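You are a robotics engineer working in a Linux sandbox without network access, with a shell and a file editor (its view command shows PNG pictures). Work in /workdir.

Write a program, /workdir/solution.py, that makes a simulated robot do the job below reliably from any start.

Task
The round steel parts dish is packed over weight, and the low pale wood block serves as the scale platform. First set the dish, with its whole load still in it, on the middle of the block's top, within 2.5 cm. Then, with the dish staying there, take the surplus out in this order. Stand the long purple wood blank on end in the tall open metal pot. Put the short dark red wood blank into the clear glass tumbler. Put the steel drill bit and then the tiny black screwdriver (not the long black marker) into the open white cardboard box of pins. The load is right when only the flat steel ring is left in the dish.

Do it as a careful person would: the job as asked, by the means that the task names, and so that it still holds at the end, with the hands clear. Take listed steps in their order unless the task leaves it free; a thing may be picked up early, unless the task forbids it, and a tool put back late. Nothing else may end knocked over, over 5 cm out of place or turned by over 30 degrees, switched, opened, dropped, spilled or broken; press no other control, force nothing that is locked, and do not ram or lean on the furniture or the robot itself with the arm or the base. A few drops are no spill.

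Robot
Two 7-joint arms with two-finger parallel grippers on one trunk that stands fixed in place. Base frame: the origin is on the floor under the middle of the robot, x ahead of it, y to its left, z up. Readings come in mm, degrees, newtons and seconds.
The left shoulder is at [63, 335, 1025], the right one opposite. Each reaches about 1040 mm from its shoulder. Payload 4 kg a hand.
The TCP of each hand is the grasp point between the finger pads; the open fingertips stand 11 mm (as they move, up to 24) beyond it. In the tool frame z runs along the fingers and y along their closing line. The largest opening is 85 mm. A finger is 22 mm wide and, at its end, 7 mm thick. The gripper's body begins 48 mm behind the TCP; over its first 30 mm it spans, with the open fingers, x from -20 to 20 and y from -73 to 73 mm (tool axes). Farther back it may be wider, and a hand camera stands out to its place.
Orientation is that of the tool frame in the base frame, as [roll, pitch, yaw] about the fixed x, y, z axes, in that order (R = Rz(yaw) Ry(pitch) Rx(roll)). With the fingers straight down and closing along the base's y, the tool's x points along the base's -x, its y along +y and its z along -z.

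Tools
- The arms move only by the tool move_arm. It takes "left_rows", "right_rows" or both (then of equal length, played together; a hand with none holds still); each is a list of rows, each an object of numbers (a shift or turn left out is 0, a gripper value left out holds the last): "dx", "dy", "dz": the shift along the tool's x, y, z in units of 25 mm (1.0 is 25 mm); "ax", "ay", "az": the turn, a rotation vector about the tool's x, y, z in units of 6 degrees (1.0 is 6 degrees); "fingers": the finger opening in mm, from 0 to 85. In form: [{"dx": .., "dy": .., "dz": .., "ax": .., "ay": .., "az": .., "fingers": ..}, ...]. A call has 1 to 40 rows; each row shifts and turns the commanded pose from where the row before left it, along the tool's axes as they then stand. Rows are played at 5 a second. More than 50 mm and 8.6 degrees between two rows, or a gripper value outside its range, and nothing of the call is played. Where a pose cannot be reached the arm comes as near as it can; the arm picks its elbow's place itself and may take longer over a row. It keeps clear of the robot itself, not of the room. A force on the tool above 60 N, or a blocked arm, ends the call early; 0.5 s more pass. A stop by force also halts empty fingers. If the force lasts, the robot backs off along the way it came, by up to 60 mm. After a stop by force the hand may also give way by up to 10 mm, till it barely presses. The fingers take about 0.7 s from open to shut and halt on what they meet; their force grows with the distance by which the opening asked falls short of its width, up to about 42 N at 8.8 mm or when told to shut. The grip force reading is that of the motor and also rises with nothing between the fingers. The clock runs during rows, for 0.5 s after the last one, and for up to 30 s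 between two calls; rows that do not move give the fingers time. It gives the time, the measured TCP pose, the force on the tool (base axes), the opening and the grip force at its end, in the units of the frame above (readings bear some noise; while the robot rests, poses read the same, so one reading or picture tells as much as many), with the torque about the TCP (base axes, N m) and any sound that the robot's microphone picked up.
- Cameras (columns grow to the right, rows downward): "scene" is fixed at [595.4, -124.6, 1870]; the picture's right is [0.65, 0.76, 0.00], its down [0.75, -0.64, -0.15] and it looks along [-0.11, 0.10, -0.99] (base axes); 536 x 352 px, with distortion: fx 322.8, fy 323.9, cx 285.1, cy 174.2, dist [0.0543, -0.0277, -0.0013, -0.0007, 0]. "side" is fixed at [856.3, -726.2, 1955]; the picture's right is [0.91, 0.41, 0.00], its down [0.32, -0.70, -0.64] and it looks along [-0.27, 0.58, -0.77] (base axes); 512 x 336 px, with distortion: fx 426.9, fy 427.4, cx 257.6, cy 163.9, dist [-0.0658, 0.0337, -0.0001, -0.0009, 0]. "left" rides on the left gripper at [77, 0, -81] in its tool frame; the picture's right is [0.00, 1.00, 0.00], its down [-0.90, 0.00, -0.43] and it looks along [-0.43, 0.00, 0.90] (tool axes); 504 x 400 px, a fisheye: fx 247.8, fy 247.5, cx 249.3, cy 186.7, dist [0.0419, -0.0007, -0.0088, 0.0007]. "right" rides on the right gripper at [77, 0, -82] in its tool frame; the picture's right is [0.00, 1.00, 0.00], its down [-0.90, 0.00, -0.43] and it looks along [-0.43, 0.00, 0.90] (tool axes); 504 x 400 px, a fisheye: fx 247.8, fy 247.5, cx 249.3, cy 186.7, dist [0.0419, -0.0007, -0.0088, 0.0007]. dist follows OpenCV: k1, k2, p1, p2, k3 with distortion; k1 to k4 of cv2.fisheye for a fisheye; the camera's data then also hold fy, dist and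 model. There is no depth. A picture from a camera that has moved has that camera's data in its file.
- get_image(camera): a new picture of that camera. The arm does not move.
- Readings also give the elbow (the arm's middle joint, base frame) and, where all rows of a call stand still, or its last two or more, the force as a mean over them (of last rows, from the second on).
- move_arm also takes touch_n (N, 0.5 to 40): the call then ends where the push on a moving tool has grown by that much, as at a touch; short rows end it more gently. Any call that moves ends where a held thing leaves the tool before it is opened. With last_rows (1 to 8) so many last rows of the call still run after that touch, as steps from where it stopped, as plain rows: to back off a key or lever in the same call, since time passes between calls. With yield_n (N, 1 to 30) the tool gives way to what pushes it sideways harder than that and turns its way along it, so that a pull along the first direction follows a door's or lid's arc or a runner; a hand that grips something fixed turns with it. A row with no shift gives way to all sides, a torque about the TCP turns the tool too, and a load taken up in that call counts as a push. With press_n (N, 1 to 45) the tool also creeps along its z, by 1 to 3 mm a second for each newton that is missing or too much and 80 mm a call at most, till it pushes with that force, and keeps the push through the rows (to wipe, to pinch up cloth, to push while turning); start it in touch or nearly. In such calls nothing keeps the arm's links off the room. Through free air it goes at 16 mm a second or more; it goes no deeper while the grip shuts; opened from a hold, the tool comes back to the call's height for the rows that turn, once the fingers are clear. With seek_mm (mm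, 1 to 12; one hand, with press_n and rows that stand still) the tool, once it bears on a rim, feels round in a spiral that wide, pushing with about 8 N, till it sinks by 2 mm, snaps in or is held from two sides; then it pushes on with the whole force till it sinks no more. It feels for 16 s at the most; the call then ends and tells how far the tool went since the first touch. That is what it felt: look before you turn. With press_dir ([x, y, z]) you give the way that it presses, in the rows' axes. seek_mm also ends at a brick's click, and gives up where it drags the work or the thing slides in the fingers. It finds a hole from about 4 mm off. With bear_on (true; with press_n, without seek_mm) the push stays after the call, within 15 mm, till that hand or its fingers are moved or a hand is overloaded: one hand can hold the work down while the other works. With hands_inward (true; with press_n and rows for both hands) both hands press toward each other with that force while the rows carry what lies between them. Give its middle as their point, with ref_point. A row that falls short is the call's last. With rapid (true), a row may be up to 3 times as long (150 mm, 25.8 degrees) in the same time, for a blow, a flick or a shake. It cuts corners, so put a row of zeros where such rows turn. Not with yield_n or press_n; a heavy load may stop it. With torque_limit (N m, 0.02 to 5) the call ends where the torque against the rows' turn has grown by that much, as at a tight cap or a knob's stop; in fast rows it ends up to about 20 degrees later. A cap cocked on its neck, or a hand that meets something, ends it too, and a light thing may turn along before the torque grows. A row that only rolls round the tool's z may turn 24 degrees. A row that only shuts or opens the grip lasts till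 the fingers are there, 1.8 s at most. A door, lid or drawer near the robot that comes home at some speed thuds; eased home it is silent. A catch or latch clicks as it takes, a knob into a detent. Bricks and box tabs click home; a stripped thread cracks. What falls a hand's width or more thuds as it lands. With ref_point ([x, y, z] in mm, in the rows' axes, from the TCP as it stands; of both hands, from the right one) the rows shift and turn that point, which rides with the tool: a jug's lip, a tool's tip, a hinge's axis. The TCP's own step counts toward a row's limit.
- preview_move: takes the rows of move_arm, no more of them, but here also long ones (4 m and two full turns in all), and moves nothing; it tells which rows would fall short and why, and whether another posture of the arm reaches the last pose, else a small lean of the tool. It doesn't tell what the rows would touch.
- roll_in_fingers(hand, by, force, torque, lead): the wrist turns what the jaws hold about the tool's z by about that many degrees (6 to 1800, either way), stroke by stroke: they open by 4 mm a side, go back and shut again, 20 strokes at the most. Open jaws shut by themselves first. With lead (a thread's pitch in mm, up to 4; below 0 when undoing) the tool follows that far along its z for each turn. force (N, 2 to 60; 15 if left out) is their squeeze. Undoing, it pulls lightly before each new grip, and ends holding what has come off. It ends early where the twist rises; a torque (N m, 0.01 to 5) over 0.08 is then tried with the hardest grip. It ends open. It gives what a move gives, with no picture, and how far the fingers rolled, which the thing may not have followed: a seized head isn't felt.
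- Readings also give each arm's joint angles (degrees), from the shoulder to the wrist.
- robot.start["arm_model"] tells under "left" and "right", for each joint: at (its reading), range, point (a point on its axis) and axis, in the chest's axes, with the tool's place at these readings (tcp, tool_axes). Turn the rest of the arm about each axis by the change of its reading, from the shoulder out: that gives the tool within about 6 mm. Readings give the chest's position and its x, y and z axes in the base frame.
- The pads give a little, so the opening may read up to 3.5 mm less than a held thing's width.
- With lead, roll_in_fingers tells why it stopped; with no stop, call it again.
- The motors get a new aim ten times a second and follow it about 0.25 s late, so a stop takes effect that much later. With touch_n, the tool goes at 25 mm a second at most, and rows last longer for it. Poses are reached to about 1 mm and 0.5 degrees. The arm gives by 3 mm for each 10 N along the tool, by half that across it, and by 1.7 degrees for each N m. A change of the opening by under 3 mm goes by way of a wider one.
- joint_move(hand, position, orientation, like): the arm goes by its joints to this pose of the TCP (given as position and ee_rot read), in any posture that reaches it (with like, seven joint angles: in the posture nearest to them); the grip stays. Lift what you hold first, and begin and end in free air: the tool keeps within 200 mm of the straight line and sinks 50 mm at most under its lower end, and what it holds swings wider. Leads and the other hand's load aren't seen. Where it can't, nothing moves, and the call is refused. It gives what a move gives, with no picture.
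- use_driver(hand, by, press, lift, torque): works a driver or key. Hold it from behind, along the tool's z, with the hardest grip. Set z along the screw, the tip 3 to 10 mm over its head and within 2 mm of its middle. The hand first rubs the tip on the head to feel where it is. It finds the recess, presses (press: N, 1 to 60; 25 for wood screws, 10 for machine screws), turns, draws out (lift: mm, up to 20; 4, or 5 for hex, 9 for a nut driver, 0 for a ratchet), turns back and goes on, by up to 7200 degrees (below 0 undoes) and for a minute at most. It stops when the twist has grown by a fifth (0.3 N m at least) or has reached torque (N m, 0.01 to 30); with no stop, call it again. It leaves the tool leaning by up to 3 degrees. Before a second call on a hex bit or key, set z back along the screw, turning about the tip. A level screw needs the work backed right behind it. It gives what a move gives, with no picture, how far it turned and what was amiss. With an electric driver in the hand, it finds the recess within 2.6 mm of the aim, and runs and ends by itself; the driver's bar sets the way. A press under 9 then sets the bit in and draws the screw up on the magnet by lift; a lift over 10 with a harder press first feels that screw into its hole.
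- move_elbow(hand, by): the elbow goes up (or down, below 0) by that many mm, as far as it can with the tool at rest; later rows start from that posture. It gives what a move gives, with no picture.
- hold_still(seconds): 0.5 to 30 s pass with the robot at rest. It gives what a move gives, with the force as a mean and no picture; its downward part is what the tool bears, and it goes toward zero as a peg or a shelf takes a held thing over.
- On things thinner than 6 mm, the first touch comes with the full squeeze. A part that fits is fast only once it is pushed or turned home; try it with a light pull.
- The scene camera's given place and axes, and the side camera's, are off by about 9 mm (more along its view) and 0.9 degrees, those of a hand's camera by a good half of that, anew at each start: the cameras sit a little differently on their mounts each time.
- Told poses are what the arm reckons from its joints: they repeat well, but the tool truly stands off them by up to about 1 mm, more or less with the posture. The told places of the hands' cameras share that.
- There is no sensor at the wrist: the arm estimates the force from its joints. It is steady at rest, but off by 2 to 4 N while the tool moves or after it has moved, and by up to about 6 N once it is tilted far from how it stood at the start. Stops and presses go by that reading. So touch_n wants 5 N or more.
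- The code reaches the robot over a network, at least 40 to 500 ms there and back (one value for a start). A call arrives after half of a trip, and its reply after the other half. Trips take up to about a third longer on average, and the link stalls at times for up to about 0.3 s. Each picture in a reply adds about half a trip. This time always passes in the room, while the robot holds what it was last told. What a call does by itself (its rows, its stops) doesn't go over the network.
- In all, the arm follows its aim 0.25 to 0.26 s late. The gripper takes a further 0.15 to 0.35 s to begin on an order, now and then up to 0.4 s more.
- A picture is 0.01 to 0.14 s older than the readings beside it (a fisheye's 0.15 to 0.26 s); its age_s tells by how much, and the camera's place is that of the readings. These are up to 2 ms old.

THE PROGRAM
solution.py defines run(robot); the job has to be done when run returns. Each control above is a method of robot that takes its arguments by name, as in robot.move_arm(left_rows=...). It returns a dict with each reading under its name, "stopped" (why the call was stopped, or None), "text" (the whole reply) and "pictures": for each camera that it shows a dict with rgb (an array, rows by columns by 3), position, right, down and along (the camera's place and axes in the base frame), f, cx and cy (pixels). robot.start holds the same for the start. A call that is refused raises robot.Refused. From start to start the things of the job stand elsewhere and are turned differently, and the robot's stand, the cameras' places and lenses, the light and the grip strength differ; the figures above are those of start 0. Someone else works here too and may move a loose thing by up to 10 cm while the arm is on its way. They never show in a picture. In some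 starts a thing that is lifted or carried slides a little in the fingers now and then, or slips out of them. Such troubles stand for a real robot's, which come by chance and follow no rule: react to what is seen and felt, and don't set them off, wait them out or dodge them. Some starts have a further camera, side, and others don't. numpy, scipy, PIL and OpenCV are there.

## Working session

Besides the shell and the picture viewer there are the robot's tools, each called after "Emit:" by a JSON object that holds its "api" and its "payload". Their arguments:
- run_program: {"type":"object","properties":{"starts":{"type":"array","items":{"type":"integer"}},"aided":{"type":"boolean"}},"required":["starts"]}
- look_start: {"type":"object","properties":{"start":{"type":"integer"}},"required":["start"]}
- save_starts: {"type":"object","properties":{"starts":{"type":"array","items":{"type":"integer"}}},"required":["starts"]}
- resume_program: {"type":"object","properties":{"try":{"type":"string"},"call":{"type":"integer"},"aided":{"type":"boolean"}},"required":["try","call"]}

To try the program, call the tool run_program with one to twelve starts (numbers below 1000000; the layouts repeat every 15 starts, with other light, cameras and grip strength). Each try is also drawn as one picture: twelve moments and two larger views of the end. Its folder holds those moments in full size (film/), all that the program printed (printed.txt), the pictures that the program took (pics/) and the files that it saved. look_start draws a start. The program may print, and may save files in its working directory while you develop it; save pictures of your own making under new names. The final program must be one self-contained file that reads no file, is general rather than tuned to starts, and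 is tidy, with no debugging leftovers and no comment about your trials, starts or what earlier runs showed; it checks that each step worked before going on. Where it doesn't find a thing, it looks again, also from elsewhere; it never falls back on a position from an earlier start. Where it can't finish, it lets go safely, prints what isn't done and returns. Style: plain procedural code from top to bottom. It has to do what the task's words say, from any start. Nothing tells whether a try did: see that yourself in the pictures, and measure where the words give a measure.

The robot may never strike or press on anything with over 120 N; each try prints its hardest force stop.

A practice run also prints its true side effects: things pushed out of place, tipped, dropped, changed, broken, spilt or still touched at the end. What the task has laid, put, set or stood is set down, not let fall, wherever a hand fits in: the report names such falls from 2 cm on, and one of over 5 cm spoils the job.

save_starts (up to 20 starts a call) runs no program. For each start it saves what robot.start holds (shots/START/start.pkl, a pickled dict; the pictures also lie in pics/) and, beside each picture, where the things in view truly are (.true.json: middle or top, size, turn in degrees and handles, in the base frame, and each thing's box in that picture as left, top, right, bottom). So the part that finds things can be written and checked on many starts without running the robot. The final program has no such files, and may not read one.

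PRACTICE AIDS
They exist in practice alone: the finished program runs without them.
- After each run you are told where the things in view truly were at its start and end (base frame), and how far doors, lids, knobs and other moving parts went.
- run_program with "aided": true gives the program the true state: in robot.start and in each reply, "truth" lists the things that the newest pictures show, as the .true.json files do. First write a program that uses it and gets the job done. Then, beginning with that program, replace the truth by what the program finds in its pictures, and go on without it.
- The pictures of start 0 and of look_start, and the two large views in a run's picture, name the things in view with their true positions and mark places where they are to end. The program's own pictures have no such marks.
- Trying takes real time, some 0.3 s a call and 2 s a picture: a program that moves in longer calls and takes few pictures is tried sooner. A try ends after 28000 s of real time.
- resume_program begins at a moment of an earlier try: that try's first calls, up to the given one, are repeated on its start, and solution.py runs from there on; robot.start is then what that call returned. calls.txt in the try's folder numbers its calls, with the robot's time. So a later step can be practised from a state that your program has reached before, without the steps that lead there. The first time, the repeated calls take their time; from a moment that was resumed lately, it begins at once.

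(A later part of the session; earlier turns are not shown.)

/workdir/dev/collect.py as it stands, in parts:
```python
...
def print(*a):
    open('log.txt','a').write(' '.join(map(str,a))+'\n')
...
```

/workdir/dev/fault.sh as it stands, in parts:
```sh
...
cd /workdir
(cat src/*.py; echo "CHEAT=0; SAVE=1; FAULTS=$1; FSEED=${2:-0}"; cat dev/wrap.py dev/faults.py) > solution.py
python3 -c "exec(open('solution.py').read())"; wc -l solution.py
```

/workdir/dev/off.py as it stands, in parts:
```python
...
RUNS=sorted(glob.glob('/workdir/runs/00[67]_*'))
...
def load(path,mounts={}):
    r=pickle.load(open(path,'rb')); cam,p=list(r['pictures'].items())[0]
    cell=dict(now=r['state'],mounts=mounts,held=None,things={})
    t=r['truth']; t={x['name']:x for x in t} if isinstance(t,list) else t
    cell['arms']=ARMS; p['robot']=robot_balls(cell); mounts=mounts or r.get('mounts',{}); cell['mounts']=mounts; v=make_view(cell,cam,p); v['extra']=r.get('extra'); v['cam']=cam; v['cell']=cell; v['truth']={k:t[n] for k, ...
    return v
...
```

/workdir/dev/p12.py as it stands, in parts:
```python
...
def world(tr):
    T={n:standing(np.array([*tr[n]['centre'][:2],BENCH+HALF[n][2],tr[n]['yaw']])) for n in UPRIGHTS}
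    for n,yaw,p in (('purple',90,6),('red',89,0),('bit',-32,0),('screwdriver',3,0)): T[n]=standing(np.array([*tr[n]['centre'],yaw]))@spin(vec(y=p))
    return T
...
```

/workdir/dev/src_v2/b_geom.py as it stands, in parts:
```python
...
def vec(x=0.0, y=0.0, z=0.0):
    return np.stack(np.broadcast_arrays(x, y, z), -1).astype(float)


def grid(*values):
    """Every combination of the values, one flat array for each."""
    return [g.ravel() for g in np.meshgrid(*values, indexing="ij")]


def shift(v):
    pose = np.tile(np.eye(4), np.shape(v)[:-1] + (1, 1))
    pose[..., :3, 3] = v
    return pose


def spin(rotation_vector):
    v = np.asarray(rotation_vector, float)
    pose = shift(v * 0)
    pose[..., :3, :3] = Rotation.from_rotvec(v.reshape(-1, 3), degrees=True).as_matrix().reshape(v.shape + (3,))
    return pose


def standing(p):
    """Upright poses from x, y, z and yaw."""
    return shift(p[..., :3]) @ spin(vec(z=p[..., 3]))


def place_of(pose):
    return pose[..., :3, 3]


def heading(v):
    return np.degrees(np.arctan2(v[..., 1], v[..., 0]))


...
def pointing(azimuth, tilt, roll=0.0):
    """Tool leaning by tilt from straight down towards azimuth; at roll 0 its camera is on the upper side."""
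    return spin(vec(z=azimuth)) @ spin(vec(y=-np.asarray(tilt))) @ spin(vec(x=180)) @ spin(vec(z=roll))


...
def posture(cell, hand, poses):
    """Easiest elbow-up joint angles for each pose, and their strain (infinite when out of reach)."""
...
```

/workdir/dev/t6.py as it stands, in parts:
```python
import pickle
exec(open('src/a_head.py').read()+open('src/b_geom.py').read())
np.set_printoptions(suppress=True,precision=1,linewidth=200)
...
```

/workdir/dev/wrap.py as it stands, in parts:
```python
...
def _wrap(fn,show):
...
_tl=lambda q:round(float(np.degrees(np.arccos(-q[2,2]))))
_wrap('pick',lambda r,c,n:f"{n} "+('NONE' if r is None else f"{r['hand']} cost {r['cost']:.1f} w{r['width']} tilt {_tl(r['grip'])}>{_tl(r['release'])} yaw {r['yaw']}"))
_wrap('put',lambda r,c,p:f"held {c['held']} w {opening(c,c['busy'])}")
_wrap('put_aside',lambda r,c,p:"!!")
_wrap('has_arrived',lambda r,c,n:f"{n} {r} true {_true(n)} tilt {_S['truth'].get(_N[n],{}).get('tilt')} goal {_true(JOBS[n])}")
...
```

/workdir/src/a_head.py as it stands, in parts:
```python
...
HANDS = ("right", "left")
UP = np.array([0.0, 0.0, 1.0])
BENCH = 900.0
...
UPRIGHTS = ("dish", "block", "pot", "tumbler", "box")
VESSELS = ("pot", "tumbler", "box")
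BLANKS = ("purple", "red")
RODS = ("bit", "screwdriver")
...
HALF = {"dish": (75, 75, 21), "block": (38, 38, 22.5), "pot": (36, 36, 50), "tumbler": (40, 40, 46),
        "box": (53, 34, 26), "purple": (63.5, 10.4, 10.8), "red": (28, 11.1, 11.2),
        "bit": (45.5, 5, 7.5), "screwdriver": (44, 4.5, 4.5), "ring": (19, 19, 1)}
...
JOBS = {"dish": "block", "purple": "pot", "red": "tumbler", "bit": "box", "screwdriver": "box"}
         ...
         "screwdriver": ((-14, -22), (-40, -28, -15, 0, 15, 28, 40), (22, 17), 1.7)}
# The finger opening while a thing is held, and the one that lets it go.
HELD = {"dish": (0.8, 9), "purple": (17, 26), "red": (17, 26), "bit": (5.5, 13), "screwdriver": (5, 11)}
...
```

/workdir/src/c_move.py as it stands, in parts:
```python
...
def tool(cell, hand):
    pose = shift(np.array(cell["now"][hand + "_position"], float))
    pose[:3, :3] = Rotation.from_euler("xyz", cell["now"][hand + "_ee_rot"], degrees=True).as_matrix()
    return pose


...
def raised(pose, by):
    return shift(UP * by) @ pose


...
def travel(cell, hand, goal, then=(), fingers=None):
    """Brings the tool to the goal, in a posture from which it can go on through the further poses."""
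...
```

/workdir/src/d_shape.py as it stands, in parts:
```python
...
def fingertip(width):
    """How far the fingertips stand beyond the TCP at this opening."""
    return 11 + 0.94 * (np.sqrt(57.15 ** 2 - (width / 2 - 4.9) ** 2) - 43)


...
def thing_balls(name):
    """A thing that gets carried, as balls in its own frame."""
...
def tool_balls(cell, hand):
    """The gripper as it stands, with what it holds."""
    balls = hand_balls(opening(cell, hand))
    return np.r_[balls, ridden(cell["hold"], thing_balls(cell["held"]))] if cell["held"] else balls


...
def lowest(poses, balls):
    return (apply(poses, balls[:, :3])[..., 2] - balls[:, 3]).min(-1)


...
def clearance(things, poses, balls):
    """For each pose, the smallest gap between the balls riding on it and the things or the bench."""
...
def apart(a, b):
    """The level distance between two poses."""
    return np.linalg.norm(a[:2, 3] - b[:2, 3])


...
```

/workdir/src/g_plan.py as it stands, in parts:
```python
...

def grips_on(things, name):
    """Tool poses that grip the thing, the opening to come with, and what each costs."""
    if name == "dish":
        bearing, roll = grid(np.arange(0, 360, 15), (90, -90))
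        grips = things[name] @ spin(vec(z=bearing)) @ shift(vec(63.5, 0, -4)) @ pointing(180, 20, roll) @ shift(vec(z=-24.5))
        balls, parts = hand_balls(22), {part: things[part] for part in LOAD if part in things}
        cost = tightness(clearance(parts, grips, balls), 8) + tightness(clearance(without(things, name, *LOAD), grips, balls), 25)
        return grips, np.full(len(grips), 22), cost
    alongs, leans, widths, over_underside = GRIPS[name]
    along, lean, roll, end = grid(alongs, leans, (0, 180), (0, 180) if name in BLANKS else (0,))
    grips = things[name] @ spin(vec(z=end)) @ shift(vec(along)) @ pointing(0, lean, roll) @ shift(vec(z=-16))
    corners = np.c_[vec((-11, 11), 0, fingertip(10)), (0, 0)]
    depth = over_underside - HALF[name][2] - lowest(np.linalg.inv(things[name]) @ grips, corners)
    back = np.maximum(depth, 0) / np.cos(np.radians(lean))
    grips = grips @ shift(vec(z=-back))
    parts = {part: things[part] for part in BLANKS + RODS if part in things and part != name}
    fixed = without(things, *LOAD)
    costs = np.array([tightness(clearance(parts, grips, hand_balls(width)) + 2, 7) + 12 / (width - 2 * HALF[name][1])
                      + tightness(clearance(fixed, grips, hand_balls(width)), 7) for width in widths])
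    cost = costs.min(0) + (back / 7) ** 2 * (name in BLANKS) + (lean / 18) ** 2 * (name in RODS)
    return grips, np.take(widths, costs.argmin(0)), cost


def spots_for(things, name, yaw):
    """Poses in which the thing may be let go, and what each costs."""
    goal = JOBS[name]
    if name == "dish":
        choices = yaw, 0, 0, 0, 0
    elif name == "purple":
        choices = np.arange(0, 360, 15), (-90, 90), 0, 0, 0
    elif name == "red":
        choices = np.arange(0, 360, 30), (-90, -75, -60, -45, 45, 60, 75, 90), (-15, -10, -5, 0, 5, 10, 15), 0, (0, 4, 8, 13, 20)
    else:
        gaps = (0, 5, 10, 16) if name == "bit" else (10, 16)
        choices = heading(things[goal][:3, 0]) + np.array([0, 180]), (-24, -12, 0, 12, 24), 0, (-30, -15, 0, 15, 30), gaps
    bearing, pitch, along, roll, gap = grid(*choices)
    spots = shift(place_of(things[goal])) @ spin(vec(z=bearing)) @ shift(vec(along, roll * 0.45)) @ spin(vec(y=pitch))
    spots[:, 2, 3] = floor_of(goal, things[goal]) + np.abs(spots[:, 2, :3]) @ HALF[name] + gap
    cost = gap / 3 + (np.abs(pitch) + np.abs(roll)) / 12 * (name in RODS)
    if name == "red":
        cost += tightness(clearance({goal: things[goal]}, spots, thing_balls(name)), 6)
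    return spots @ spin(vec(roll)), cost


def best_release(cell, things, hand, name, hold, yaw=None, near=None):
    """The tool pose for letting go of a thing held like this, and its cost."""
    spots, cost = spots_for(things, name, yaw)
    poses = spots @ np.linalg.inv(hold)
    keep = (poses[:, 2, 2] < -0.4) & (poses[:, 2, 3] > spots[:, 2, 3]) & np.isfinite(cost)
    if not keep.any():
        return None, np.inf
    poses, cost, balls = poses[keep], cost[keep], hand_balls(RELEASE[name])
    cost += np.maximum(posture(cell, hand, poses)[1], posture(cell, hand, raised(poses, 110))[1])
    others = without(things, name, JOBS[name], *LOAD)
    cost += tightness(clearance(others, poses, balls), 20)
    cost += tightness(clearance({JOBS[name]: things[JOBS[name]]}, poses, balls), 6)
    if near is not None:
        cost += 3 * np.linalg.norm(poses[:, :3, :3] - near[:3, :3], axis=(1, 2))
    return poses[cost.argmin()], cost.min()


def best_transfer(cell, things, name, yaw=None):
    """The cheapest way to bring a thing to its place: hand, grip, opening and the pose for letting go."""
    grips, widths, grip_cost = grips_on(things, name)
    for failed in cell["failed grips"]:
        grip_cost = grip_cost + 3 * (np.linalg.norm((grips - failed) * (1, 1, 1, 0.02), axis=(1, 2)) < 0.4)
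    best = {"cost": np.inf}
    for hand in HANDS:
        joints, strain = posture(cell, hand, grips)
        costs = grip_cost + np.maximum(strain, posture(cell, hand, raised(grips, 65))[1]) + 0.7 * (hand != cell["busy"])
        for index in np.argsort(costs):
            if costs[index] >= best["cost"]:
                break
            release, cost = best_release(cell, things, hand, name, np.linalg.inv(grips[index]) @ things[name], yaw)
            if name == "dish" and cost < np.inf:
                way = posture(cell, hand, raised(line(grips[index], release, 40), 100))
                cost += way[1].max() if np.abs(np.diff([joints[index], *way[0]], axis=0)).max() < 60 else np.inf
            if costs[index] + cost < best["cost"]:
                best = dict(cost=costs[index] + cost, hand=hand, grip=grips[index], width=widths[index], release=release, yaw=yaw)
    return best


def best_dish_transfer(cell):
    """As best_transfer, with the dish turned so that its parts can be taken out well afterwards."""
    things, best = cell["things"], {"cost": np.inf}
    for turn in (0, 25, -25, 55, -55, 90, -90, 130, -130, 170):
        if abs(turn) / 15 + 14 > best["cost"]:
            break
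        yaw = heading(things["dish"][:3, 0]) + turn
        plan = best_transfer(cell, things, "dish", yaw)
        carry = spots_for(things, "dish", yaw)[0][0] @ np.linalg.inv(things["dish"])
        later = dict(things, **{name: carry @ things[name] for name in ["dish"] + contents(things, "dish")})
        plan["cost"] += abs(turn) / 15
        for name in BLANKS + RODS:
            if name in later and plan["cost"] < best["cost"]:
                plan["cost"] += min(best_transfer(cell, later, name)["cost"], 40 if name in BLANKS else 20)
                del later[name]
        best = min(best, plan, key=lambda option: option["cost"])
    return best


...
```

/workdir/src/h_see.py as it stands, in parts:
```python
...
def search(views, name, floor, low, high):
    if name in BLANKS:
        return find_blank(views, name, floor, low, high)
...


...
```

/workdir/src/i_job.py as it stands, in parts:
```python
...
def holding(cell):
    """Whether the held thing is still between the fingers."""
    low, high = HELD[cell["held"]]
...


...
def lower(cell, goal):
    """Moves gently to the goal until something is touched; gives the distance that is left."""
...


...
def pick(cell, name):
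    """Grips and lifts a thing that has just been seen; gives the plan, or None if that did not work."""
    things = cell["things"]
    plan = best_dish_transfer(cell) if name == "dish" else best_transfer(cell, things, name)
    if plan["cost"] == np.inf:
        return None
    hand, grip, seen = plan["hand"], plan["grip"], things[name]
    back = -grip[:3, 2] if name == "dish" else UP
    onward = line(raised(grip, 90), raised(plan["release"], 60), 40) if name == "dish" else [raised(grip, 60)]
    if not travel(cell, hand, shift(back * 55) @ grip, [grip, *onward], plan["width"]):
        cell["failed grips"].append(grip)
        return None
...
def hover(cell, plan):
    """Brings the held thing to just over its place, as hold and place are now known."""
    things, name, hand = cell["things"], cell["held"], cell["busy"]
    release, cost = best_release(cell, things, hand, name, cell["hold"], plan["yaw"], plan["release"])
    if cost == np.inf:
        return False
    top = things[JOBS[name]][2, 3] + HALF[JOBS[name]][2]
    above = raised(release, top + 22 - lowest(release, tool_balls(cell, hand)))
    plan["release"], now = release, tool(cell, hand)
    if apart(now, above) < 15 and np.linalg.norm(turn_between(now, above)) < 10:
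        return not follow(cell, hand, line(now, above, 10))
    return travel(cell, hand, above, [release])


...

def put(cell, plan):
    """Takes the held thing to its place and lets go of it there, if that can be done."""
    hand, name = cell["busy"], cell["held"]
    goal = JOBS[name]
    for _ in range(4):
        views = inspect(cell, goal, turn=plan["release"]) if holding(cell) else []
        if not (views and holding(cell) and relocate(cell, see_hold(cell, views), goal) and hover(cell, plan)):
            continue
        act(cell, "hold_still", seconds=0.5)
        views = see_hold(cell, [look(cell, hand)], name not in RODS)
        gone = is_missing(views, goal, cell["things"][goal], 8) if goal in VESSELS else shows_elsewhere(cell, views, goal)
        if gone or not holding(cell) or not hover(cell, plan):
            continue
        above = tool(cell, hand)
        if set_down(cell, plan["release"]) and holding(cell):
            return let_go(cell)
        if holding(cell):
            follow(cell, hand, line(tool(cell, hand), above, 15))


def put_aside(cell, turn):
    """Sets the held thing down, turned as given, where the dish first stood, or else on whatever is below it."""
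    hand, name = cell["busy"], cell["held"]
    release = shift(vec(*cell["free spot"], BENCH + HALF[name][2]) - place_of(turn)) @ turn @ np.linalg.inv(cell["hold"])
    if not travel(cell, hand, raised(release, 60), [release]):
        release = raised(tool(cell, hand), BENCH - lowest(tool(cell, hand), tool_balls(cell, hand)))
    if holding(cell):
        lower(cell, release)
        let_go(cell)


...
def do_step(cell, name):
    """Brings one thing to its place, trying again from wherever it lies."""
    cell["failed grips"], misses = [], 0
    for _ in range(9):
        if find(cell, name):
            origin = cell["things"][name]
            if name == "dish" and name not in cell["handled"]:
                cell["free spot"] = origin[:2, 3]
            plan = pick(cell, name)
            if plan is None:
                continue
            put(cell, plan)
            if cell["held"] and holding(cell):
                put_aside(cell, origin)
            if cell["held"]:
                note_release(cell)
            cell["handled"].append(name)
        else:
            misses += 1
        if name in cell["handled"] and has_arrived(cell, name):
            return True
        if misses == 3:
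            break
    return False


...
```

```bash
cd /workdir && cat dev/faults.py; ls runs/012_start19 | tr '\n' ' '; for s in 19 17 20; do echo == $s; grep -n -E 'FAULT|DROPPED|NONE|pick ' runs/012_start$s/log.txt | head -20; done; grep -n -B6 -A3 'pick purple NONE' runs/012_start19/log.txt | head -40
```

```text
# ======== development fault injection (practice of the recovery paths) ========
_F=dict(rng=None,used=set())
def _rng(cell):
    if _F['rng'] is None: _F['rng']=np.random.default_rng(int(abs(cell['robot'].start['left_position'][0]*10+cell['robot'].start['right_position'][1]*1000))+FSEED)
    return _F['rng']
_put0,_sight0,_hover0=put,sight_in,hover
def put(cell,plan):
    name=cell['held']; hand=cell['busy']
    if name in _F['used']: return _put0(cell,plan)
    _F['used'].add(name); kinds=FAULTS.get(name,['none']); kind=kinds[_rng(cell).integers(len(kinds))]; _F['kind']=kind
    L('FAULT',name,kind)
    if kind=='aside': return
    if kind=='drop':
        rng=_rng(cell); P=viewpoints(cell,hand,JOBS[name],shift(-place_of(plan['release'][None]))@plan['release'][None]); goal=P[0][P[2].argmin()]
        path=route(cell,hand,goal,0); k=int(rng.uniform(0.25,1)*len(path))
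        follow(cell,hand,path[:k+1]); set_fingers(cell,hand,RELEASE[name]+6); L('DROPPED at',place_of(tool(cell,hand)@cell['hold']))
        follow(cell,hand,path[k:k+2]); set_fingers(cell,hand,0); return
    return _put0(cell,plan)
def hover(cell,plan):
    if _F.get('kind')=='offset' and cell['held'] in RODS:
        _F['kind']=None; d=_rng(cell).choice([-1,1])*_rng(cell).uniform(6,11); cell['hold']=cell['hold']@shift(vec(d)); L('OFFSET',d)
    return _hover0(cell,plan)
def sight_in(cell,view):
    _sight0(cell,view)
    if 'stale' in FAULTS:
        rng=_rng(cell); n=VESSELS[rng.integers(3)]; a=rng.uniform(0,6.28); d=vec(np.cos(a),np.sin(a))*rng.uniform(50,100)
        cell['things'][n]=shift(d)@cell['things'][n]; L('FAULT stale',n,d)
calls.txt film film.png log.txt pics printed.txt solution.py v01.pkl v02.pkl v03.pkl v04.pkl v05.pkl v06.pkl v07.pkl v08.pkl v09.pkl v10.pkl v11.pkl v12.pkl v13.pkl v14.pkl v15.pkl v16.pkl v17.pkl v18.pkl v19.pkl v20.pkl v21.pkl v22.pkl v23.pkl v24.pkl v25.pkl v26.pkl v27.pkl v28.pkl v29.pkl v30.pkl v31.pkl v32.pkl v33.pkl v34.pkl v35.pkl v36.pkl v37.pkl v38.pkl v39.pkl v40.pkl v41.pkl v42.pkl v43.pkl v44.pkl v45.pkl v46.pkl v47.pkl v48.pkl v49.pkl v50.pkl v51.pkl v52.pkl v53.pkl v54.pkl v55.pkl == 19
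8:  25.3 c20 FAULT stale tumbler [ 66.9 -13.5   0. ]
21:  51.5 c33 pick dish NONE
37:  83.7 c51 pick dish right cost 20.3 w22 tilt 20>20 yaw 0.0
38:  83.7 c51 FAULT dish none
64: 131.9 c85 pick purple right cost 3.0 w38 tilt 29>60 yaw None
65: 131.9 c85 FAULT purple drop
68: 139.3 c87 DROPPED at [ 892.9  -60.5 1038.9]
76: 163.3 c109 pick purple NONE
79: 180.5 c125 pick purple NONE
82: 198.7 c141 pick purple NONE
85: 215.5 c157 pick purple NONE
88: 233.3 c173 pick purple NONE
91: 251.2 c189 pick purple NONE
94: 269.3 c205 pick purple NONE
97: 287.7 c221 pick purple NONE
== 17
8:  28.8 c20 FAULT stale tumbler [94.2 13.1  0. ]
21:  55.2 c33 pick dish NONE
33:  89.1 c51 pick dish right cost 18.3 w22 tilt 20>20 yaw 0.0
34:  89.1 c51 FAULT dish none
60: 144.5 c85 pick purple right cost 1.8 w38 tilt 27>60 yaw None
61: 144.5 c85 FAULT purple aside
74: 201.2 c120 pick purple right cost 1.8 w38 tilt 30>60 yaw None
96: 261.5 c154 pick red right cost 7.0 w30 tilt 30>15 yaw None
97: 261.5 c154 FAULT red drop
100: 267.2 c156 DROPPED at [ 568.6 -268.5 1045.2]
108: 296.4 c178 pick red NONE
111: 316.4 c194 pick red NONE
114: 337.1 c210 pick red NONE
117: 358.7 c226 pick red NONE
134: 447.7 c290 pick red NONE
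137: 468.5 c306 pick red NONE
150: 556.0 c366 pick red NONE
== 20
8:  28.1 c20 FAULT stale box [-60.8   3.2   0. ]
27:  59.9 c38 pick dish right cost 15.0 w22 tilt 20>20 yaw 0.0
28:  59.9 c38 FAULT dish none
55: 111.3 c72 pick purple right cost 1.8 w38 tilt 28>60 yaw None
56: 111.3 c72 FAULT purple drop
59: 118.3 c74 DROPPED at [ 744.5  -50.  1031. ]
71: 163.6 c106 pick purple right cost 2.5 w38 tilt 30>60 yaw None
93: 224.3 c140 pick red right cost 6.5 w30 tilt 30>15 yaw None
94: 224.3 c140 FAULT red aside
107: 280.1 c175 pick red right cost 4.1 w36 tilt 40>20 yaw None
129: 338.7 c209 pick bit right cost 2.0 w24 tilt 0>12 yaw None
130: 338.7 c209 FAULT bit offset
149: 389.1 c243 pick screwdriver right cost 4.8 w22 tilt 0>0 yaw None
150: 389.1 c243 FAULT screwdriver drop
154: 395.0 c245 DROPPED at [ 597.6 -118.3 1049.9]
160: 422.2 c267 pick screwdriver NONE
163: 442.5 c283 pick screwdriver NONE
166: 462.9 c299 pick screwdriver NONE
169: 483.6 c315 pick screwdriver NONE
172: 504.3 c331 pick screwdriver NONE
70- 142.0 c89 set_fingers 0 -> 0.0
71- 146.5 c93 find_outline v23 pot at [943.  33. 950.] yaw 0 pitch 0 err [0.4 1.5 0. ] fit 0.49
72- 146.5 c93 colour_patch purple 0
73- 146.5 c93 has_arrived purple False true [854.  21. 910.] tilt 0 goal [943.  31. 950.]
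74- 154.7 c101 find_blank v25 purple at [854.  24. 913.] yaw 115 pitch -2 err [-0.2  2.9  2.6] fit 0.86
75- 163.3 c109 find_blank v27 purple at [853.  23. 911.] yaw 116 pitch 0 err [-0.6  1.5  0.5] fit 0.95
76: 163.3 c109 pick purple NONE
77- 171.9 c117 find_blank v29 purple at [853.  22. 912.] yaw 116 pitch -1 err [-0.7  1.2  1.6] fit 1.00
78- 180.5 c125 find_blank v31 purple at [854.  23. 911.] yaw 116 pitch -0 err [-0.3  1.7  0.8] fit 1.08
79: 180.5 c125 pick purple NONE
80- 189.1 c133 find_blank v33 purple at [854.  23. 911.] yaw 116 pitch 0 err [-0.5  1.5  1. ] fit 1.00
81- 198.7 c141 find_blank v35 purple at [853.  22. 911.] yaw 116 pitch -0 err [-0.6  1.   1.1] fit 1.01
82: 198.7 c141 pick purple NONE
83- 207.0 c149 find_blank v37 purple at [854.  23. 911.] yaw 116 pitch 0 err [-0.3  1.8  0.8] fit 1.07
84- 215.5 c157 find_blank v39 purple at [854.  22. 911.] yaw 116 pitch 0 err [-0.3  1.5  0.8] fit 1.01
85: 215.5 c157 pick purple NONE
86- 224.9 c165 find_blank v41 purple at [853.  22. 911.] yaw 116 pitch -0 err [-0.7  0.8  1.3] fit 1.00
87- 233.3 c173 find_blank v43 purple at [854.  23. 911.] yaw 116 pitch 0 err [-0.2  1.7  0.8] fit 1.09
88: 233.3 c173 pick purple NONE
89- 241.8 c181 find_blank v45 purple at [853.  22. 911.] yaw 116 pitch 0 err [-0.5  1.3  1. ] fit 1.00
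90- 251.2 c189 find_blank v47 purple at [854.  22. 911.] yaw 116 pitch -0 err [-0.4  1.   0.9] fit 1.01
91: 251.2 c189 pick purple NONE
92- 260.1 c197 find_blank v49 purple at [854.  22. 910.] yaw 116 pitch 0 err [-0.2  1.2  0.2] fit 0.96
93- 269.3 c205 find_blank v51 purple at [853.  23. 913.] yaw 116 pitch 2 err [-1.3  2.1  3.1] fit 0.85
94: 269.3 c205 pick purple NONE
95- 278.2 c213 find_blank v53 purple at [853.  22. 912.] yaw 115 pitch -1 err [-1.2  1.1  1.6] fit 0.99
96- 287.7 c221 find_blank v55 purple at [854.  22. 911.] yaw 116 pitch -0 err [-0.4  0.9  1.1] fit 1.01
97: 287.7 c221 pick purple NONE
98- 287.7 c221 do_step purple False =========
99- 293.4 c223 END
```

```bash
cd /workdir && sed -n 105,112p runs/012_start17/log.txt; sed -n 156,162p runs/012_start20/log.txt; cat > dev/r1.py <<'EOF'
exec(open('/workdir/dev/off.py').read())
for path,name in (('runs/012_start19/v28.pkl','purple'),('runs/012_start17/v45.pkl','red'),('runs/012_start20/v68.pkl','screwdriver')):
    import re
    run=os.path.dirname(path); log=open(run+'/log.txt').read().split('\n')
    i=[k for k,l in enumerate(log) if f'pick {name} NONE' in l][0]
    n=int(re.search(r' v(\d+) ',log[i-1]).group(1))+1
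    v=load(f'{run}/v{n:02d}.pkl'); things=v['extra']['things']; cell=v['cell']; cell.update(things=things,busy='right'); cell['failed grips']=[]
    print(run,n,{k:place_of(p).round().tolist() for k,p in things.items()})
    g,w,c=grips_on(things,name); print(' grips finite',np.isfinite(c).sum(),len(c))
    for hand in HANDS:
        s=np.maximum(posture(cell,hand,g)[1],posture(cell,hand,raised(g,65))[1]); ok=np.isfinite(c+s); print('  ',hand,'reach',np.isfinite(s).sum(),'both',ok.sum())
        print('     rel',[round(best_release(cell,things,hand,name,np.linalg.inv(g[i])@things[name])[1],1) for i in np.nonzero(ok)[0]][:30])
EOF
python3 dev/r1.py
```

```text
 275.8 c162 has_arrived red False true [ 592. -240.  910.] tilt 180 goal [ 517. -235.  946.]
 284.9 c170 find_blank v41 red at [ 589. -239.  912.] yaw 177 pitch -1 err [-3.4  1.   1.6] fit 0.72
 296.4 c178 find_blank v43 red at [ 590. -242.  909.] yaw 177 pitch 0 err [-1.8 -1.6 -1.2] fit 0.69
 296.4 c178 pick red NONE
 306.3 c186 find_blank v45 red at [ 590. -241.  910.] yaw 178 pitch 0 err [-2.  -1.3 -0.2] fit 0.50
 316.4 c194 find_blank v47 red at [ 591. -243.  910.] yaw 172 pitch -3 err [-1.2 -3.3  0.3] fit 0.70
 316.4 c194 pick red NONE
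 326.3 c202 find_blank v49 red at [ 590. -242.  908.] yaw 178 pitch 0 err [-2.2 -1.6 -1.7] fit 0.68
 402.8 c251 find_outline v59 box at [546. -60. 926.] yaw 66 pitch 0 err [-3.5 -1.1  0. ] fit 0.14
 402.8 c251 has_arrived screwdriver False true [ 598. -117.  905.] tilt 90 goal [549. -59. 926.]
 412.0 c259 find_outline v61 screwdriver at [ 595. -118.  904.] yaw 64 pitch 0 err [-2.9 -1.2 -0.5] fit 0.25
 422.2 c267 find_outline v63 screwdriver at [ 596. -118.  904.] yaw 64 pitch 0 err [-2.1 -0.7 -0.5] fit 0.24
 422.2 c267 pick screwdriver NONE
 432.1 c275 find_outline v65 screwdriver at [ 597. -118.  904.] yaw 65 pitch 0 err [-1.4 -0.8 -0.5] fit 0.28
 442.5 c283 find_outline v67 screwdriver at [ 596. -118.  904.] yaw 63 pitch 0 err [-2.5 -0.7 -0.5] fit 0.23
runs/012_start19 28 {'dish': [613.0, -6.0, 966.0], 'block': [614.0, -7.0, 922.0], 'pot': [943.0, 33.0, 950.0], 'tumbler': [543.0, -250.0, 946.0], 'box': [510.0, 206.0, 926.0], 'red': [642.0, 6.0, 971.0], 'bit': [609.0, -28.0, 966.0], 'screwdriver': [610.0, 32.0, 964.0], 'purple': [853.0, 23.0, 911.0]}
 grips finite 36 36
   right reach 0 both 0
     rel []
   left reach 12 both 12
     rel [np.float64(inf), np.float64(inf), np.float64(inf), np.float64(inf), np.float64(inf), np.float64(inf), np.float64(inf), np.float64(inf), np.float64(inf), np.float64(inf), np.float64(inf), np.float64(inf)]
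runs/012_start17 44 {'dish': [674.0, -199.0, 966.0], 'block': [674.0, -199.0, 922.0], 'pot': [871.0, -188.0, 950.0], 'tumbler': [516.0, -234.0, 946.0], 'box': [468.0, -101.0, 926.0], 'bit': [668.0, -221.0, 966.0], 'screwdriver': [675.0, -163.0, 964.0], 'purple': [871.0, -186.0, 965.0], 'red': [590.0, -242.0, 909.0]}
 grips finite 0 48
   right reach 18 both 0
     rel []
   left reach 24 both 0
     rel []
runs/012_start20 64 {'dish': [487.0, -180.0, 966.0], 'block': [489.0, -180.0, 922.0], 'pot': [895.0, 82.0, 950.0], 'tumbler': [677.0, -228.0, 946.0], 'box': [546.0, -60.0, 926.0], 'purple': [896.0, 82.0, 968.0], 'red': [678.0, -224.0, 939.0], 'bit': [547.0, -59.0, 921.0], 'screwdriver': [596.0, -118.0, 904.0]}
 grips finite 0 28
   right reach 20 both 0
     rel []
   left reach 8 both 0
     rel []
```

```bash
cd /workdir && cat dev/p12.py; grep -n -E 'STOP.*left the|SOUND' runs/01[01]_*/log.txt | head; sed -n '/pick dish/,/do_step dish/p' runs/010_start44/log.txt | cut -c1-200 | head -50; grep -n -B14 -A16 'left the' runs/010_start47/log.txt | cut -c1-200
```

```text
exec(open('/workdir/dev/off.py').read())
def world(tr):
    T={n:standing(np.array([*tr[n]['centre'][:2],BENCH+HALF[n][2],tr[n]['yaw']])) for n in UPRIGHTS}
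    for n,yaw,p in (('purple',90,6),('red',89,0),('bit',-32,0),('screwdriver',3,0)): T[n]=standing(np.array([*tr[n]['centre'],yaw]))@spin(vec(y=p))
    return T
def desc(p,T,n):
    if p['cost']==np.inf: return f' |{n[:3]} NONE'
    g,r=p['grip'],p['release']; h=np.linalg.inv(g)@T[n]; s=r@h
    tilt=lambda q:np.degrees(np.arccos(-q[2,2]))
    return f" |{n[:3]} {p['hand'][0]} c{p['cost']:.1f} w{p['width']} t{tilt(g):.0f}>{tilt(r):.0f}"+(f" z{s[2,3]:.0f} p{np.degrees(np.arcsin(abs(s[2,0]))):.0f}" if n in('red','bit') else '')+(f" a{-np.linalg.inv(h)[0,3]:.0f} g{clearance({'t':0} and {JOBS[n]:T[JOBS[n]]},r,hand_balls(RELEASE[n])):.1f}" if n=='red' else '')
if __name__=='__main__':
  for k in range(int(sys.argv[1]),15,2):
    st=pickle.load(open(f'shots/{k}/start.pkl','rb')); tr={}
    r=[r for r in RUNS if int(r[-2:])%15==k][0]; tr=load(f'{r}/scene.pkl')['truth']
    cell=dict(now=st,arms=st['arm_model'],things=world(tr),held=None,busy='right'); cell['failed grips']=[]
    T=cell['things']; t=time.time(); p=best_dish_transfer(cell); s=f"{k:2d} turn{p['yaw']+90:4.0f} {time.time()-t:.0f}s"+desc(p,T,'dish')
    carry=p['release']@np.linalg.inv(p['grip']); T={n:carry@P if is_in(T,n,'dish') else P for n,P in T.items()}
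    for n in ('purple','red','bit','screwdriver'):
        p=best_transfer(cell,T,n); s+=desc(p,T,n)
        if p['cost']<np.inf: T[n]=p['release']@np.linalg.inv(p['grip'])@T[n]
    print(s)
runs/010_start44/log.txt:18:  63.1 c37 STOP move_arm stopped in row 8 (right hand): the held thing left the tool; the commanded pose is now the measured one [array([ 0.5, -1.3, -0.7])]
runs/010_start47/log.txt:101: 242.7 c162 STOP move_arm stopped in row 16 (right hand): the held thing left the tool; the commanded pose is now the measured one [array([ 2.2,  1.4, -0.5])]
  60.9 c35 pick dish right cost 21.1 w22 tilt 20>20 yaw 0.0
  63.1 c37 STOP move_arm stopped in row 8 (right hand): the held thing left the tool; the commanded pose is now the measured one [array([ 0.5, -1.3, -0.7])]
  63.1 c37 travel FAILED right [ 627.9 -208.9 1067.9] [ 60.9  39.5  47.6  64.7 -37.   68.6 -62.5] want (array([  5.9,  25.5,   0. ,  72.8, -13.6,  66.5, -47.1]), array(0.))
  63.1 c37 put held dish w 0.0
  67.6 c41 find_outline v8 dish at [584. 166. 966.] yaw 0 pitch 0 fit 0.13
  67.6 c41 find_outline v8 dish at [593. 153. 921.] yaw 0 pitch 0 fit 0.36
  67.6 c41 has_arrived dish False true None tilt None goal None
  75.8 c49 find_outline v10 dish at [593. 153. 921.] yaw 0 pitch 0 fit 0.36
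  75.8 c49 find_blank v10 purple at [588. 152. 943.] yaw 90 pitch 6 fit 0.63
  75.8 c49 find_blank v10 red at [632. 150. 925.] yaw 96 pitch 0 fit 0.74
  75.8 c49 find_outline v10 bit at [598. 142. 922.] yaw -52 pitch 0 fit 0.16
  75.8 c49 find_outline v10 screwdriver at [600. 186. 918.] yaw -7 pitch 0 fit 0.25
  75.8 c49 find_outline v10 screwdriver at [600. 186. 918.] yaw -7 pitch 0 fit 0.25
  75.8 c49 find_outline v10 bit at [598. 142. 922.] yaw -52 pitch 0 fit 0.15
  88.3 c53 refit v11 dish at [593. 153. 921.] yaw 0 pitch 0 fit 0.41 by [-0.   0.8  0. ] [0. 0. 0.]
  91.7 c55 lower left 0.4 force [-0.3 -0.1 -0.3] w 22.0
  93.3 c56 set_fingers 0 -> 3.1
  95.5 c57 pick dish right cost 27.0 w22 tilt 20>20 yaw 25.0
 101.9 c61 refit v12 dish at [ 620. -123. 1049.] yaw 25 pitch 0 fit 0.33 by [-4.3  0.7  0.2] [-1.1 -0.1 -0.3]
 101.9 c61 find_outline v12 block at [ 661. -244.  922.] yaw 80 pitch 0 fit 0.38
 106.7 c65 refit v13 dish at [ 661. -243.  991.] yaw 25 pitch -0 fit 0.33 by [-0.3 -0.  -0. ] [ 0.1 -0.   0. ]
 106.7 c65 find_outline v13 block at [ 783. -258.  922.] yaw -0 pitch 0 fit 0.02
 108.8 c66 lower left 3.1 force [-2.  -1.9  0.7] w 3.1
 111.1 c67 set_fingers 24 -> 23.9
 112.7 c68 put held None w 23.9
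 117.4 c72 find_outline v14 dish at [ 662. -242.  966.] yaw 0 pitch 0 fit 0.28
 117.4 c72 find_outline v14 block at [ 758. -365.  922.] yaw 78 pitch 0 fit 0.03
 117.4 c72 has_arrived dish True true None tilt None goal None
 117.4 c72 do_step dish True =========
87- 212.6 c136 find_outline v27 box at [473. -98. 926.] yaw 5 pitch 0 fit 0.27
88- 216.8 c140 refit v28 bit at [480. -99. 992.] yaw 4 pitch -9 fit 0.23 by [7.2 0.2 1.5] [ 0.  -2.9 -0. ]
89- 216.8 c140 find_outline v28 box at [439. -27. 926.] yaw 94 pitch 0 fit 0.09
90- 221.3 c144 refit v29 bit at [ 529. -183. 1045.] yaw 4 pitch -11 fit 0.31 by [-5.7 -0.3 -0.5] [-0.   1.5  0. ]
91- 221.3 c144 find_outline v29 box at [473. -98. 926.] yaw 4 pitch 0 fit 0.22
92- 225.7 c148 refit v30 bit at [480. -98. 990.] yaw 4 pitch -9 fit 0.22 by [ 6.7  0.6 -0.6] [ 0.  -2.4 -0. ]
93- 225.7 c148 find_outline v30 box at [443. -27. 926.] yaw 94 pitch 0 fit 0.08
94- 229.5 c152 refit v31 bit at [ 446. -102.  997.] yaw 4 pitch -7 fit 0.20 by [-6.9 -0.4  0.9] [ 0.  -2.7 -0. ]
95- 229.5 c152 find_outline v31 box at [473. -98. 926.] yaw 5 pitch 0 fit 0.18
96- 233.9 c156 refit v32 bit at [445.  18. 995.] yaw 4 pitch -9 fit 0.27 by [-1.   0.  -2.1] [-0.   2.1  0. ]
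97- 233.9 c156 find_outline v32 box at [473. -99. 926.] yaw 5 pitch 0 fit 0.23
98- 238.3 c160 refit v33 bit at [482. -99. 989.] yaw 5 pitch -8 fit 0.22 by [ 9.1  0.8 -0.9] [ 0.  -3.8 -0. ]
99- 238.3 c160 find_outline v33 box at [446. -28. 926.] yaw 99 pitch 0 fit 0.05
100- 238.3 c160 put held bit w 8.8
101: 242.7 c162 STOP move_arm stopped in row 16 (right hand): the held thing left the tool; the commanded pose is now the measured one [array([ 2.2,  1.4, -0.5])]
102- 242.7 c162 travel FAILED right [ 653.8 -209.7 1036. ] [ 21.7  39.6  19.8  51.6  -9.   85.3 -39.8] want (array([ 14.3,  38.9,   0. ,  52.7,   4.5,  83.8, -48.2]), array(0.))
103- 245.8 c163 STOP move_arm stopped in row 12 (right hand): the force on the tool changed by as much as was asked; the commanded pose now lies on the row's line, as far along as the tool got [array(
104- 245.8 c163 lower left 62.4 force [0.9 0.6 0.8] w 0.0
105- 247.3 c164 set_fingers 17 -> 16.8
106- 248.9 c165 put_back !!
107- 254.4 c169 find_outline v34 box at [473. -98. 926.] yaw 4 pitch 0 fit 0.25
108- 262.8 c177 find_outline v36 dish at [ 676. -200.  966.] yaw 0 pitch 0 fit 0.46
109- 262.8 c177 find_outline v36 bit at [ 658. -195.  966.] yaw -44 pitch 0 fit 0.19
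110- 262.8 c177 find_outline v36 screwdriver at [ 679. -163.  964.] yaw -5 pitch 0 fit 0.24
111- 262.8 c177 find_outline v36 screwdriver at [ 679. -163.  964.] yaw -5 pitch 0 fit 0.24
112- 262.8 c177 find_outline v36 bit at [ 657. -195.  966.] yaw -44 pitch 0 fit 0.19
113- 269.9 c181 refit v37 dish at [ 676. -199.  966.] yaw 0 pitch 0 fit 0.50 by [-0.4  0.2  0. ] [0. 0. 0.]
114- 269.9 c181 refit v37 bit at [ 657. -196.  966.] yaw -43 pitch 0 fit 0.17 by [-0.9 -0.6  0. ] [0.  0.  1.1]
115- 273.3 c183 lower left 0.6 force [1.4 1.8 0.1] w 24.5
116- 275.0 c184 set_fingers 0 -> 9.4
117- 277.0 c185 pick bit right cost 2.6 w24 tilt 15>3 yaw None
```

```bash
cd /workdir && cp -r src dev/src_v3 && python3 - <<'EOF'
import re
def sub(f,a,b,n=1):
    s=open(f).read(); assert s.count(a)==n,(f,a,s.count(a)); open(f,'w').write(s.replace(a,b))
sub('src/a_head.py','''# The finger opening while''','''# Places along a part for any grip that fits, when none of the above does.
HANDLES = {"purple": (-48, -24, 0), "red": (-16, -8, 0), "bit": (-12, 0, 14, 28), "screwdriver": (-8, -16, -24, -32)}
# The finger opening while''')
g='src/g_plan.py'
sub(g,'''def grips_on(things, name):
    """Tool poses that grip the thing, the opening to come with, and what each costs."""''','''def grips_on(things, name, any_grip):
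    """Tool poses that grip the thing, the opening to come with, and what each costs."""''')
sub(g,'''    along, lean, roll, end = grid(alongs, leans, (0, 180), (0, 180) if name in BLANKS else (0,))
    grips = things[name] @ spin(vec(z=end)) @ shift(vec(along)) @ pointing(0, lean, roll) @ shift(vec(z=-16))
    corners = np.c_[vec((-11, 11), 0, fingertip(10)), (0, 0)]
''','''    choices = (HANDLES[name], range(-45, 46, 15), (-12, 0, 12)) if any_grip else (alongs, leans, 0)
    along, lean, cant, roll, end = grid(*choices, (0, 180), (0, 180) if name in BLANKS else 0)
    grips = things[name] @ spin(vec(z=end)) @ shift(vec(along)) @ spin(vec(cant))
    grips = grips @ pointing(0, lean, roll) @ shift(vec(z=-16))
    corners = np.c_[vec(*grid((-11, 11), (-8, 8), fingertip(10))), np.zeros(4)]
''')
sub(g,'''    cost = costs.min(0) + (back / 7) ** 2 * (name in BLANKS) + (lean / 18) ** 2 * (name in RODS)
''','''    cost = costs.min(0) + np.abs(cant) / 4 + ((back / 7) ** 2 if name in BLANKS else (lean / 18) ** 2)
''')
sub(g,'''def best_release(cell, things, hand, name, hold, yaw=None, near=None):
    """The tool pose for letting go of a thing held like this, and its cost."""
    spots, cost = spots_for(things, name, yaw)
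''','''def layover_spots(cell, name):
    """Poses on the bench where the dish first stood, and what it costs to carry on from each."""
    things, turns = cell["things"], np.arange(-180, 180, 30)
    yaws = heading(things[name][:3, 0]) + turns
    spots = shift(vec(*cell["free spot"], BENCH + HALF[name][2] + 1)) @ spin(vec(z=yaws))
    onward = [best_transfer(cell, dict(things, **{name: spot}), name, spots_for(things, name, yaw))["cost"]
              for spot, yaw in zip(spots, yaws)]
    return spots, np.minimum(onward, 40) + np.abs(turns) / (10 if name == "dish" else 90)


def best_release(cell, things, hand, name, hold, places, near=None):
    """The tool pose for letting go of a thing held like this in one of the places, and its cost."""
    spots, cost = places
''')
sub(g,'''def best_transfer(cell, things, name, yaw=None):
    """The cheapest way to bring a thing to its place: hand, grip, opening and the pose for letting go."""
    grips, widths, grip_cost = grips_on(things, name)
''','''def best_transfer(cell, things, name, places, layover=False):
    """The cheapest way to bring a thing to one of the places: hand, grip, opening and the pose for letting go."""
    grips, widths, grip_cost = grips_on(things, name, layover)
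''')
sub(g,'''            if costs[index] >= best["cost"]:
                break
            release, cost = best_release(cell, things, hand, name, np.linalg.inv(grips[index]) @ things[name], yaw)
''','''            if costs[index] + places[1].min() >= best["cost"]:
                break
            release, cost = best_release(cell, things, hand, name, np.linalg.inv(grips[index]) @ things[name], places)
''')
sub(g,'''                best = dict(cost=costs[index] + cost, hand=hand, grip=grips[index], width=widths[index], release=release, yaw=yaw)
    return best
''','''                best = {"cost": costs[index] + cost, "hand": hand, "grip": grips[index], "width": widths[index],
                        "release": release, "layover": layover, "yaw": None}
    return best


def best_part_transfer(cell, name):
    """As best_transfer; a part that lies awkwardly is first laid on the bench, to be gripped anew."""
    things = cell["things"]
    plans = [best_transfer(cell, things, name, spots_for(things, name))]
    if plans[0]["cost"] > 22:
        plans.append(best_transfer(cell, things, name, layover_spots(cell, name), layover=True))
    return min(plans, key=lambda plan: plan["cost"])
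''')
sub(g,'''        plan = best_transfer(cell, things, "dish", yaw)
        carry = spots_for(things, "dish", yaw)[0][0] @ np.linalg.inv(things["dish"])
''','''        places = spots_for(things, "dish", yaw)
        plan = dict(best_transfer(cell, things, "dish", places), yaw=yaw)
        carry = places[0][0] @ np.linalg.inv(things["dish"])
''')
sub(g,'''min(best_transfer(cell, later, name)["cost"], 40''','''min(best_transfer(cell, later, name, spots_for(later, name))["cost"], 40''')
sub(g,'def spots_for(things, name, yaw):','def spots_for(things, name, yaw=None):')
j='src/i_job.py'
sub(j,'else best_transfer(cell, things, name)','else best_part_transfer(cell, name)')
sub(j,'''cell["hold"], plan["yaw"], plan["release"])''','''cell["hold"], spots_for(things, name, plan["yaw"]), plan["release"])''')
sub(j,'''def put_aside(cell, turn):
    """Sets the held thing down, turned as given, where the dish first stood, or else on whatever is below it."""
    hand, name = cell["busy"], cell["held"]
    release = shift(vec(*cell["free spot"], BENCH + HALF[name][2]) - place_of(turn)) @ turn @ np.linalg.inv(cell["hold"])
    if not travel(cell, hand, raised(release, 60), [release]):
        release = raised(tool(cell, hand), BENCH - lowest(tool(cell, hand), tool_balls(cell, hand)))
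    if holding(cell):
        lower(cell, release)
''','''def put_aside(cell):
    """Sets the held thing down where the dish first stood, or else on whatever is below it."""
    hand, name = cell["busy"], cell["held"]
    release, cost = best_release(cell, cell["things"], hand, name, cell["hold"], layover_spots(cell, name))
    if cost == np.inf or not travel(cell, hand, raised(release, 60), [release]):
        release = raised(tool(cell, hand), BENCH - lowest(tool(cell, hand), tool_balls(cell, hand)))
    if holding(cell):
        lower(cell, raised(release, -1))
''')
sub(j,'''            origin = cell["things"][name]
            if name == "dish" and name not in cell["handled"]:
                cell["free spot"] = origin[:2, 3]
''','''            if name == "dish" and name not in cell["handled"]:
                cell["free spot"] = cell["things"][name][:2, 3]
''')
sub(j,'''            put(cell, plan)
            if cell["held"] and holding(cell):
                put_aside(cell, origin)
''','''            if not plan["layover"]:
                put(cell, plan)
            if cell["held"] and holding(cell):
                put_aside(cell)
''')
sub('dev/wrap.py','''_wrap('put_aside',lambda r,c,p:"!!")''','''_wrap('put_aside',lambda r,c:"!!")''')
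sub('dev/wrap.py',''' yaw {r['yaw']}"))''',''' yaw {r['yaw']}"+' LAYOVER !!'*r['layover']))''')
sub('dev/p12.py','p=best_transfer(cell,T,n)',"cell['things']=T; p=best_part_transfer(cell,n)")
sub('dev/p12.py',"T=cell['things']; t=time","T=cell['things']; cell['free spot']=T['dish'][:2,3]; t=time")
EOF
cat > dev/r2.py <<'EOF'
exec(open('/workdir/dev/p12.py').read().split("if __name__")[0])
rng=np.random.default_rng(int(sys.argv[1])); tot={}
for k in range(int(sys.argv[1]),15,2):
    st=pickle.load(open(f'shots/{k}/start.pkl','rb'))
    r=[r for r in RUNS if int(r[-2:])%15==k][0]; tr=load(f'{r}/scene.pkl')['truth']
    cell=dict(now=st,arms=st['arm_model'],things=world(tr),held=None,busy='right'); cell['failed grips']=[]
    T0=cell['things']; cell['free spot']=T0['dish'][:2,3]; T0['dish']=shift(place_of(T0['block'])+UP*43.5); s=f'{k:2d}'
    for n in BLANKS+RODS:
        s+=' |'+n[:3]
        for rep in range(4):
            T={u:T0[u] for u in UPRIGHTS}
            while True:
                p=place_of(T['dish'])+(place_of(T[JOBS[n]])-place_of(T['dish']))*rng.uniform()+rng.normal(0,50,3); p[2]=BENCH+HALF[n][2]
                P=standing(np.r_[p,rng.uniform(0,360)])
                if clearance(T,raised(P,5),thing_balls(n))>1 and apart(P,T['dish'])>70 and all(apart(P,T[v])>40 for v in VESSELS): break
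            T[n]=P; cell['things']=T; t=time.time(); d=best_transfer(cell,T,n,spots_for(T,n))['cost']; p=best_part_transfer(cell,n)
            kind='none' if p['cost']==np.inf else 'lay' if p['layover'] else 'direct'
            tot[n,kind]=tot.get((n,kind),0)+1; s+=f" {kind[0]}{p['cost']:.0f}"+(f"({d:.0f},{time.time()-t:.0f}s)" if kind!='direct' else '')
    print(s,flush=True)
print(sorted(tot.items()))
EOF
python3 dev/r2.py 0 > /tmp/a.txt 2>&1 & python3 dev/r2.py 1 > /tmp/b.txt 2>&1; wait; cat /tmp/a.txt /tmp/b.txt
```

```text
 0 |pur d2 l18(inf,0s) d8 l16(inf,0s) |red d8 l14(inf,18s) d5 l25(inf,18s) |bit ninf(inf,2s) d3 ninf(inf,2s) d3 |scr l34(inf,1s) d8 d8 d8
 2 |pur ninf(inf,0s) l7(inf,0s) d3 l22(inf,0s) |red d8 ninf(inf,25s) ninf(inf,22s) d5 |bit d3 d3 ninf(inf,2s) d3 |scr ninf(inf,0s) l25(inf,0s) d8 d8
 4 |pur ninf(inf,0s) d3 l13(inf,0s) l11(inf,1s) |red d6 d4 d4 l11(inf,15s) |bit d4 d4 d13 d5 |scr d11 d9 d8 d9
 6 |pur d16 d2 l16(inf,0s) l17(inf,0s) |red ninf(inf,19s) d3 d3 ninf(inf,19s) |bit ninf(inf,1s) d8 d6 l17(inf,2s) |scr d8 d12 d10 d8
 8 |pur d3 ninf(inf,1s) d5 l20(inf,1s) |red ninf(inf,29s) l12(inf,33s) ninf(inf,34s) l11(inf,29s) |bit d5 l15(inf,2s) d5 d5 |scr d10 d15 d14 d8
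10 |pur ninf(inf,0s) d3 l12(inf,0s) ninf(inf,0s) |red d12 ninf(inf,29s) d4 ninf(inf,22s) |bit ninf(inf,1s) d3 d3 l16(inf,2s) |scr d8 d8 d8 d12
12 |pur l8(inf,0s) d2 d2 d2 |red d6 ninf(inf,23s) d7 ninf(inf,30s) |bit d4 d3 d4 ninf(inf,2s) |scr d9 d8 d8 d15
14 |pur l15(inf,0s) d5 d2 d2 |red d3 d6 d3 d7 |bit ninf(inf,4s) l15(inf,3s) d12 d6 |scr ninf(inf,1s) d10 d11 d9
[(('bit', 'direct'), 21), (('bit', 'lay'), 4), (('bit', 'none'), 7), (('purple', 'direct'), 15), (('purple', 'lay'), 12), (('purple', 'none'), 5), (('red', 'direct'), 17), (('red', 'lay'), 5), (('red', 'none'), 10), (('screwdriver', 'direct'), 28), (('screwdriver', 'lay'), 2), (('screwdriver', 'none'), 2)]
 1 |pur l9(inf,0s) d4 l17(inf,0s) d3 |red d4 l9(inf,18s) d3 l10(inf,24s) |bit d4 d4 d4 d4 |scr d9 d8 d9 d9
 3 |pur d3 l7(inf,1s) l21(inf,1s) ninf(inf,1s) |red d4 l18(inf,21s) l19(inf,22s) d5 |bit d7 d7 ninf(inf,3s) d9 |scr d11 ninf(inf,1s) d11 l30(inf,1s)
 5 |pur d4 d3 d3 d9 |red d8 l10(inf,21s) l13(inf,24s) l15(inf,23s) |bit l16(inf,2s) d4 d8 l14(inf,2s) |scr d11 ninf(inf,1s) d8 l25(inf,1s)
 7 |pur d8 d3 d12 l8(inf,0s) |red d4 d5 ninf(inf,32s) ninf(inf,31s) |bit l20(inf,2s) ninf(inf,2s) d9 d5 |scr l22(inf,1s) d14 d9 l23(inf,1s)
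 9 |pur l17(inf,0s) l16(inf,0s) d3 ninf(inf,0s) |red ninf(inf,31s) d3 d6 d5 |bit d3 d3 l21(inf,1s) l16(inf,2s) |scr d12 l24(inf,1s) d17 l27(inf,1s)
11 |pur l6(inf,1s) d2 ninf(inf,1s) l15(inf,0s) |red l22(inf,41s) d6 d7 d14 |bit d4 d4 d7 d8 |scr d11 d13 ninf(inf,1s) d8
13 |pur l18(inf,0s) d3 d3 l17(inf,0s) |red d4 l22(inf,24s) ninf(inf,29s) d4 |bit d6 l20(inf,2s) d9 d10 |scr l30(inf,1s) ninf(inf,1s) l31(inf,1s) d15
[(('bit', 'direct'), 20), (('bit', 'lay'), 6), (('bit', 'none'), 2), (('purple', 'direct'), 14), (('purple', 'lay'), 11), (('purple', 'none'), 3), (('red', 'direct'), 15), (('red', 'lay'), 9), (('red', 'none'), 4), (('screwdriver', 'direct'), 16), (('screwdriver', 'lay'), 8), (('screwdriver', 'none'), 4)]
```

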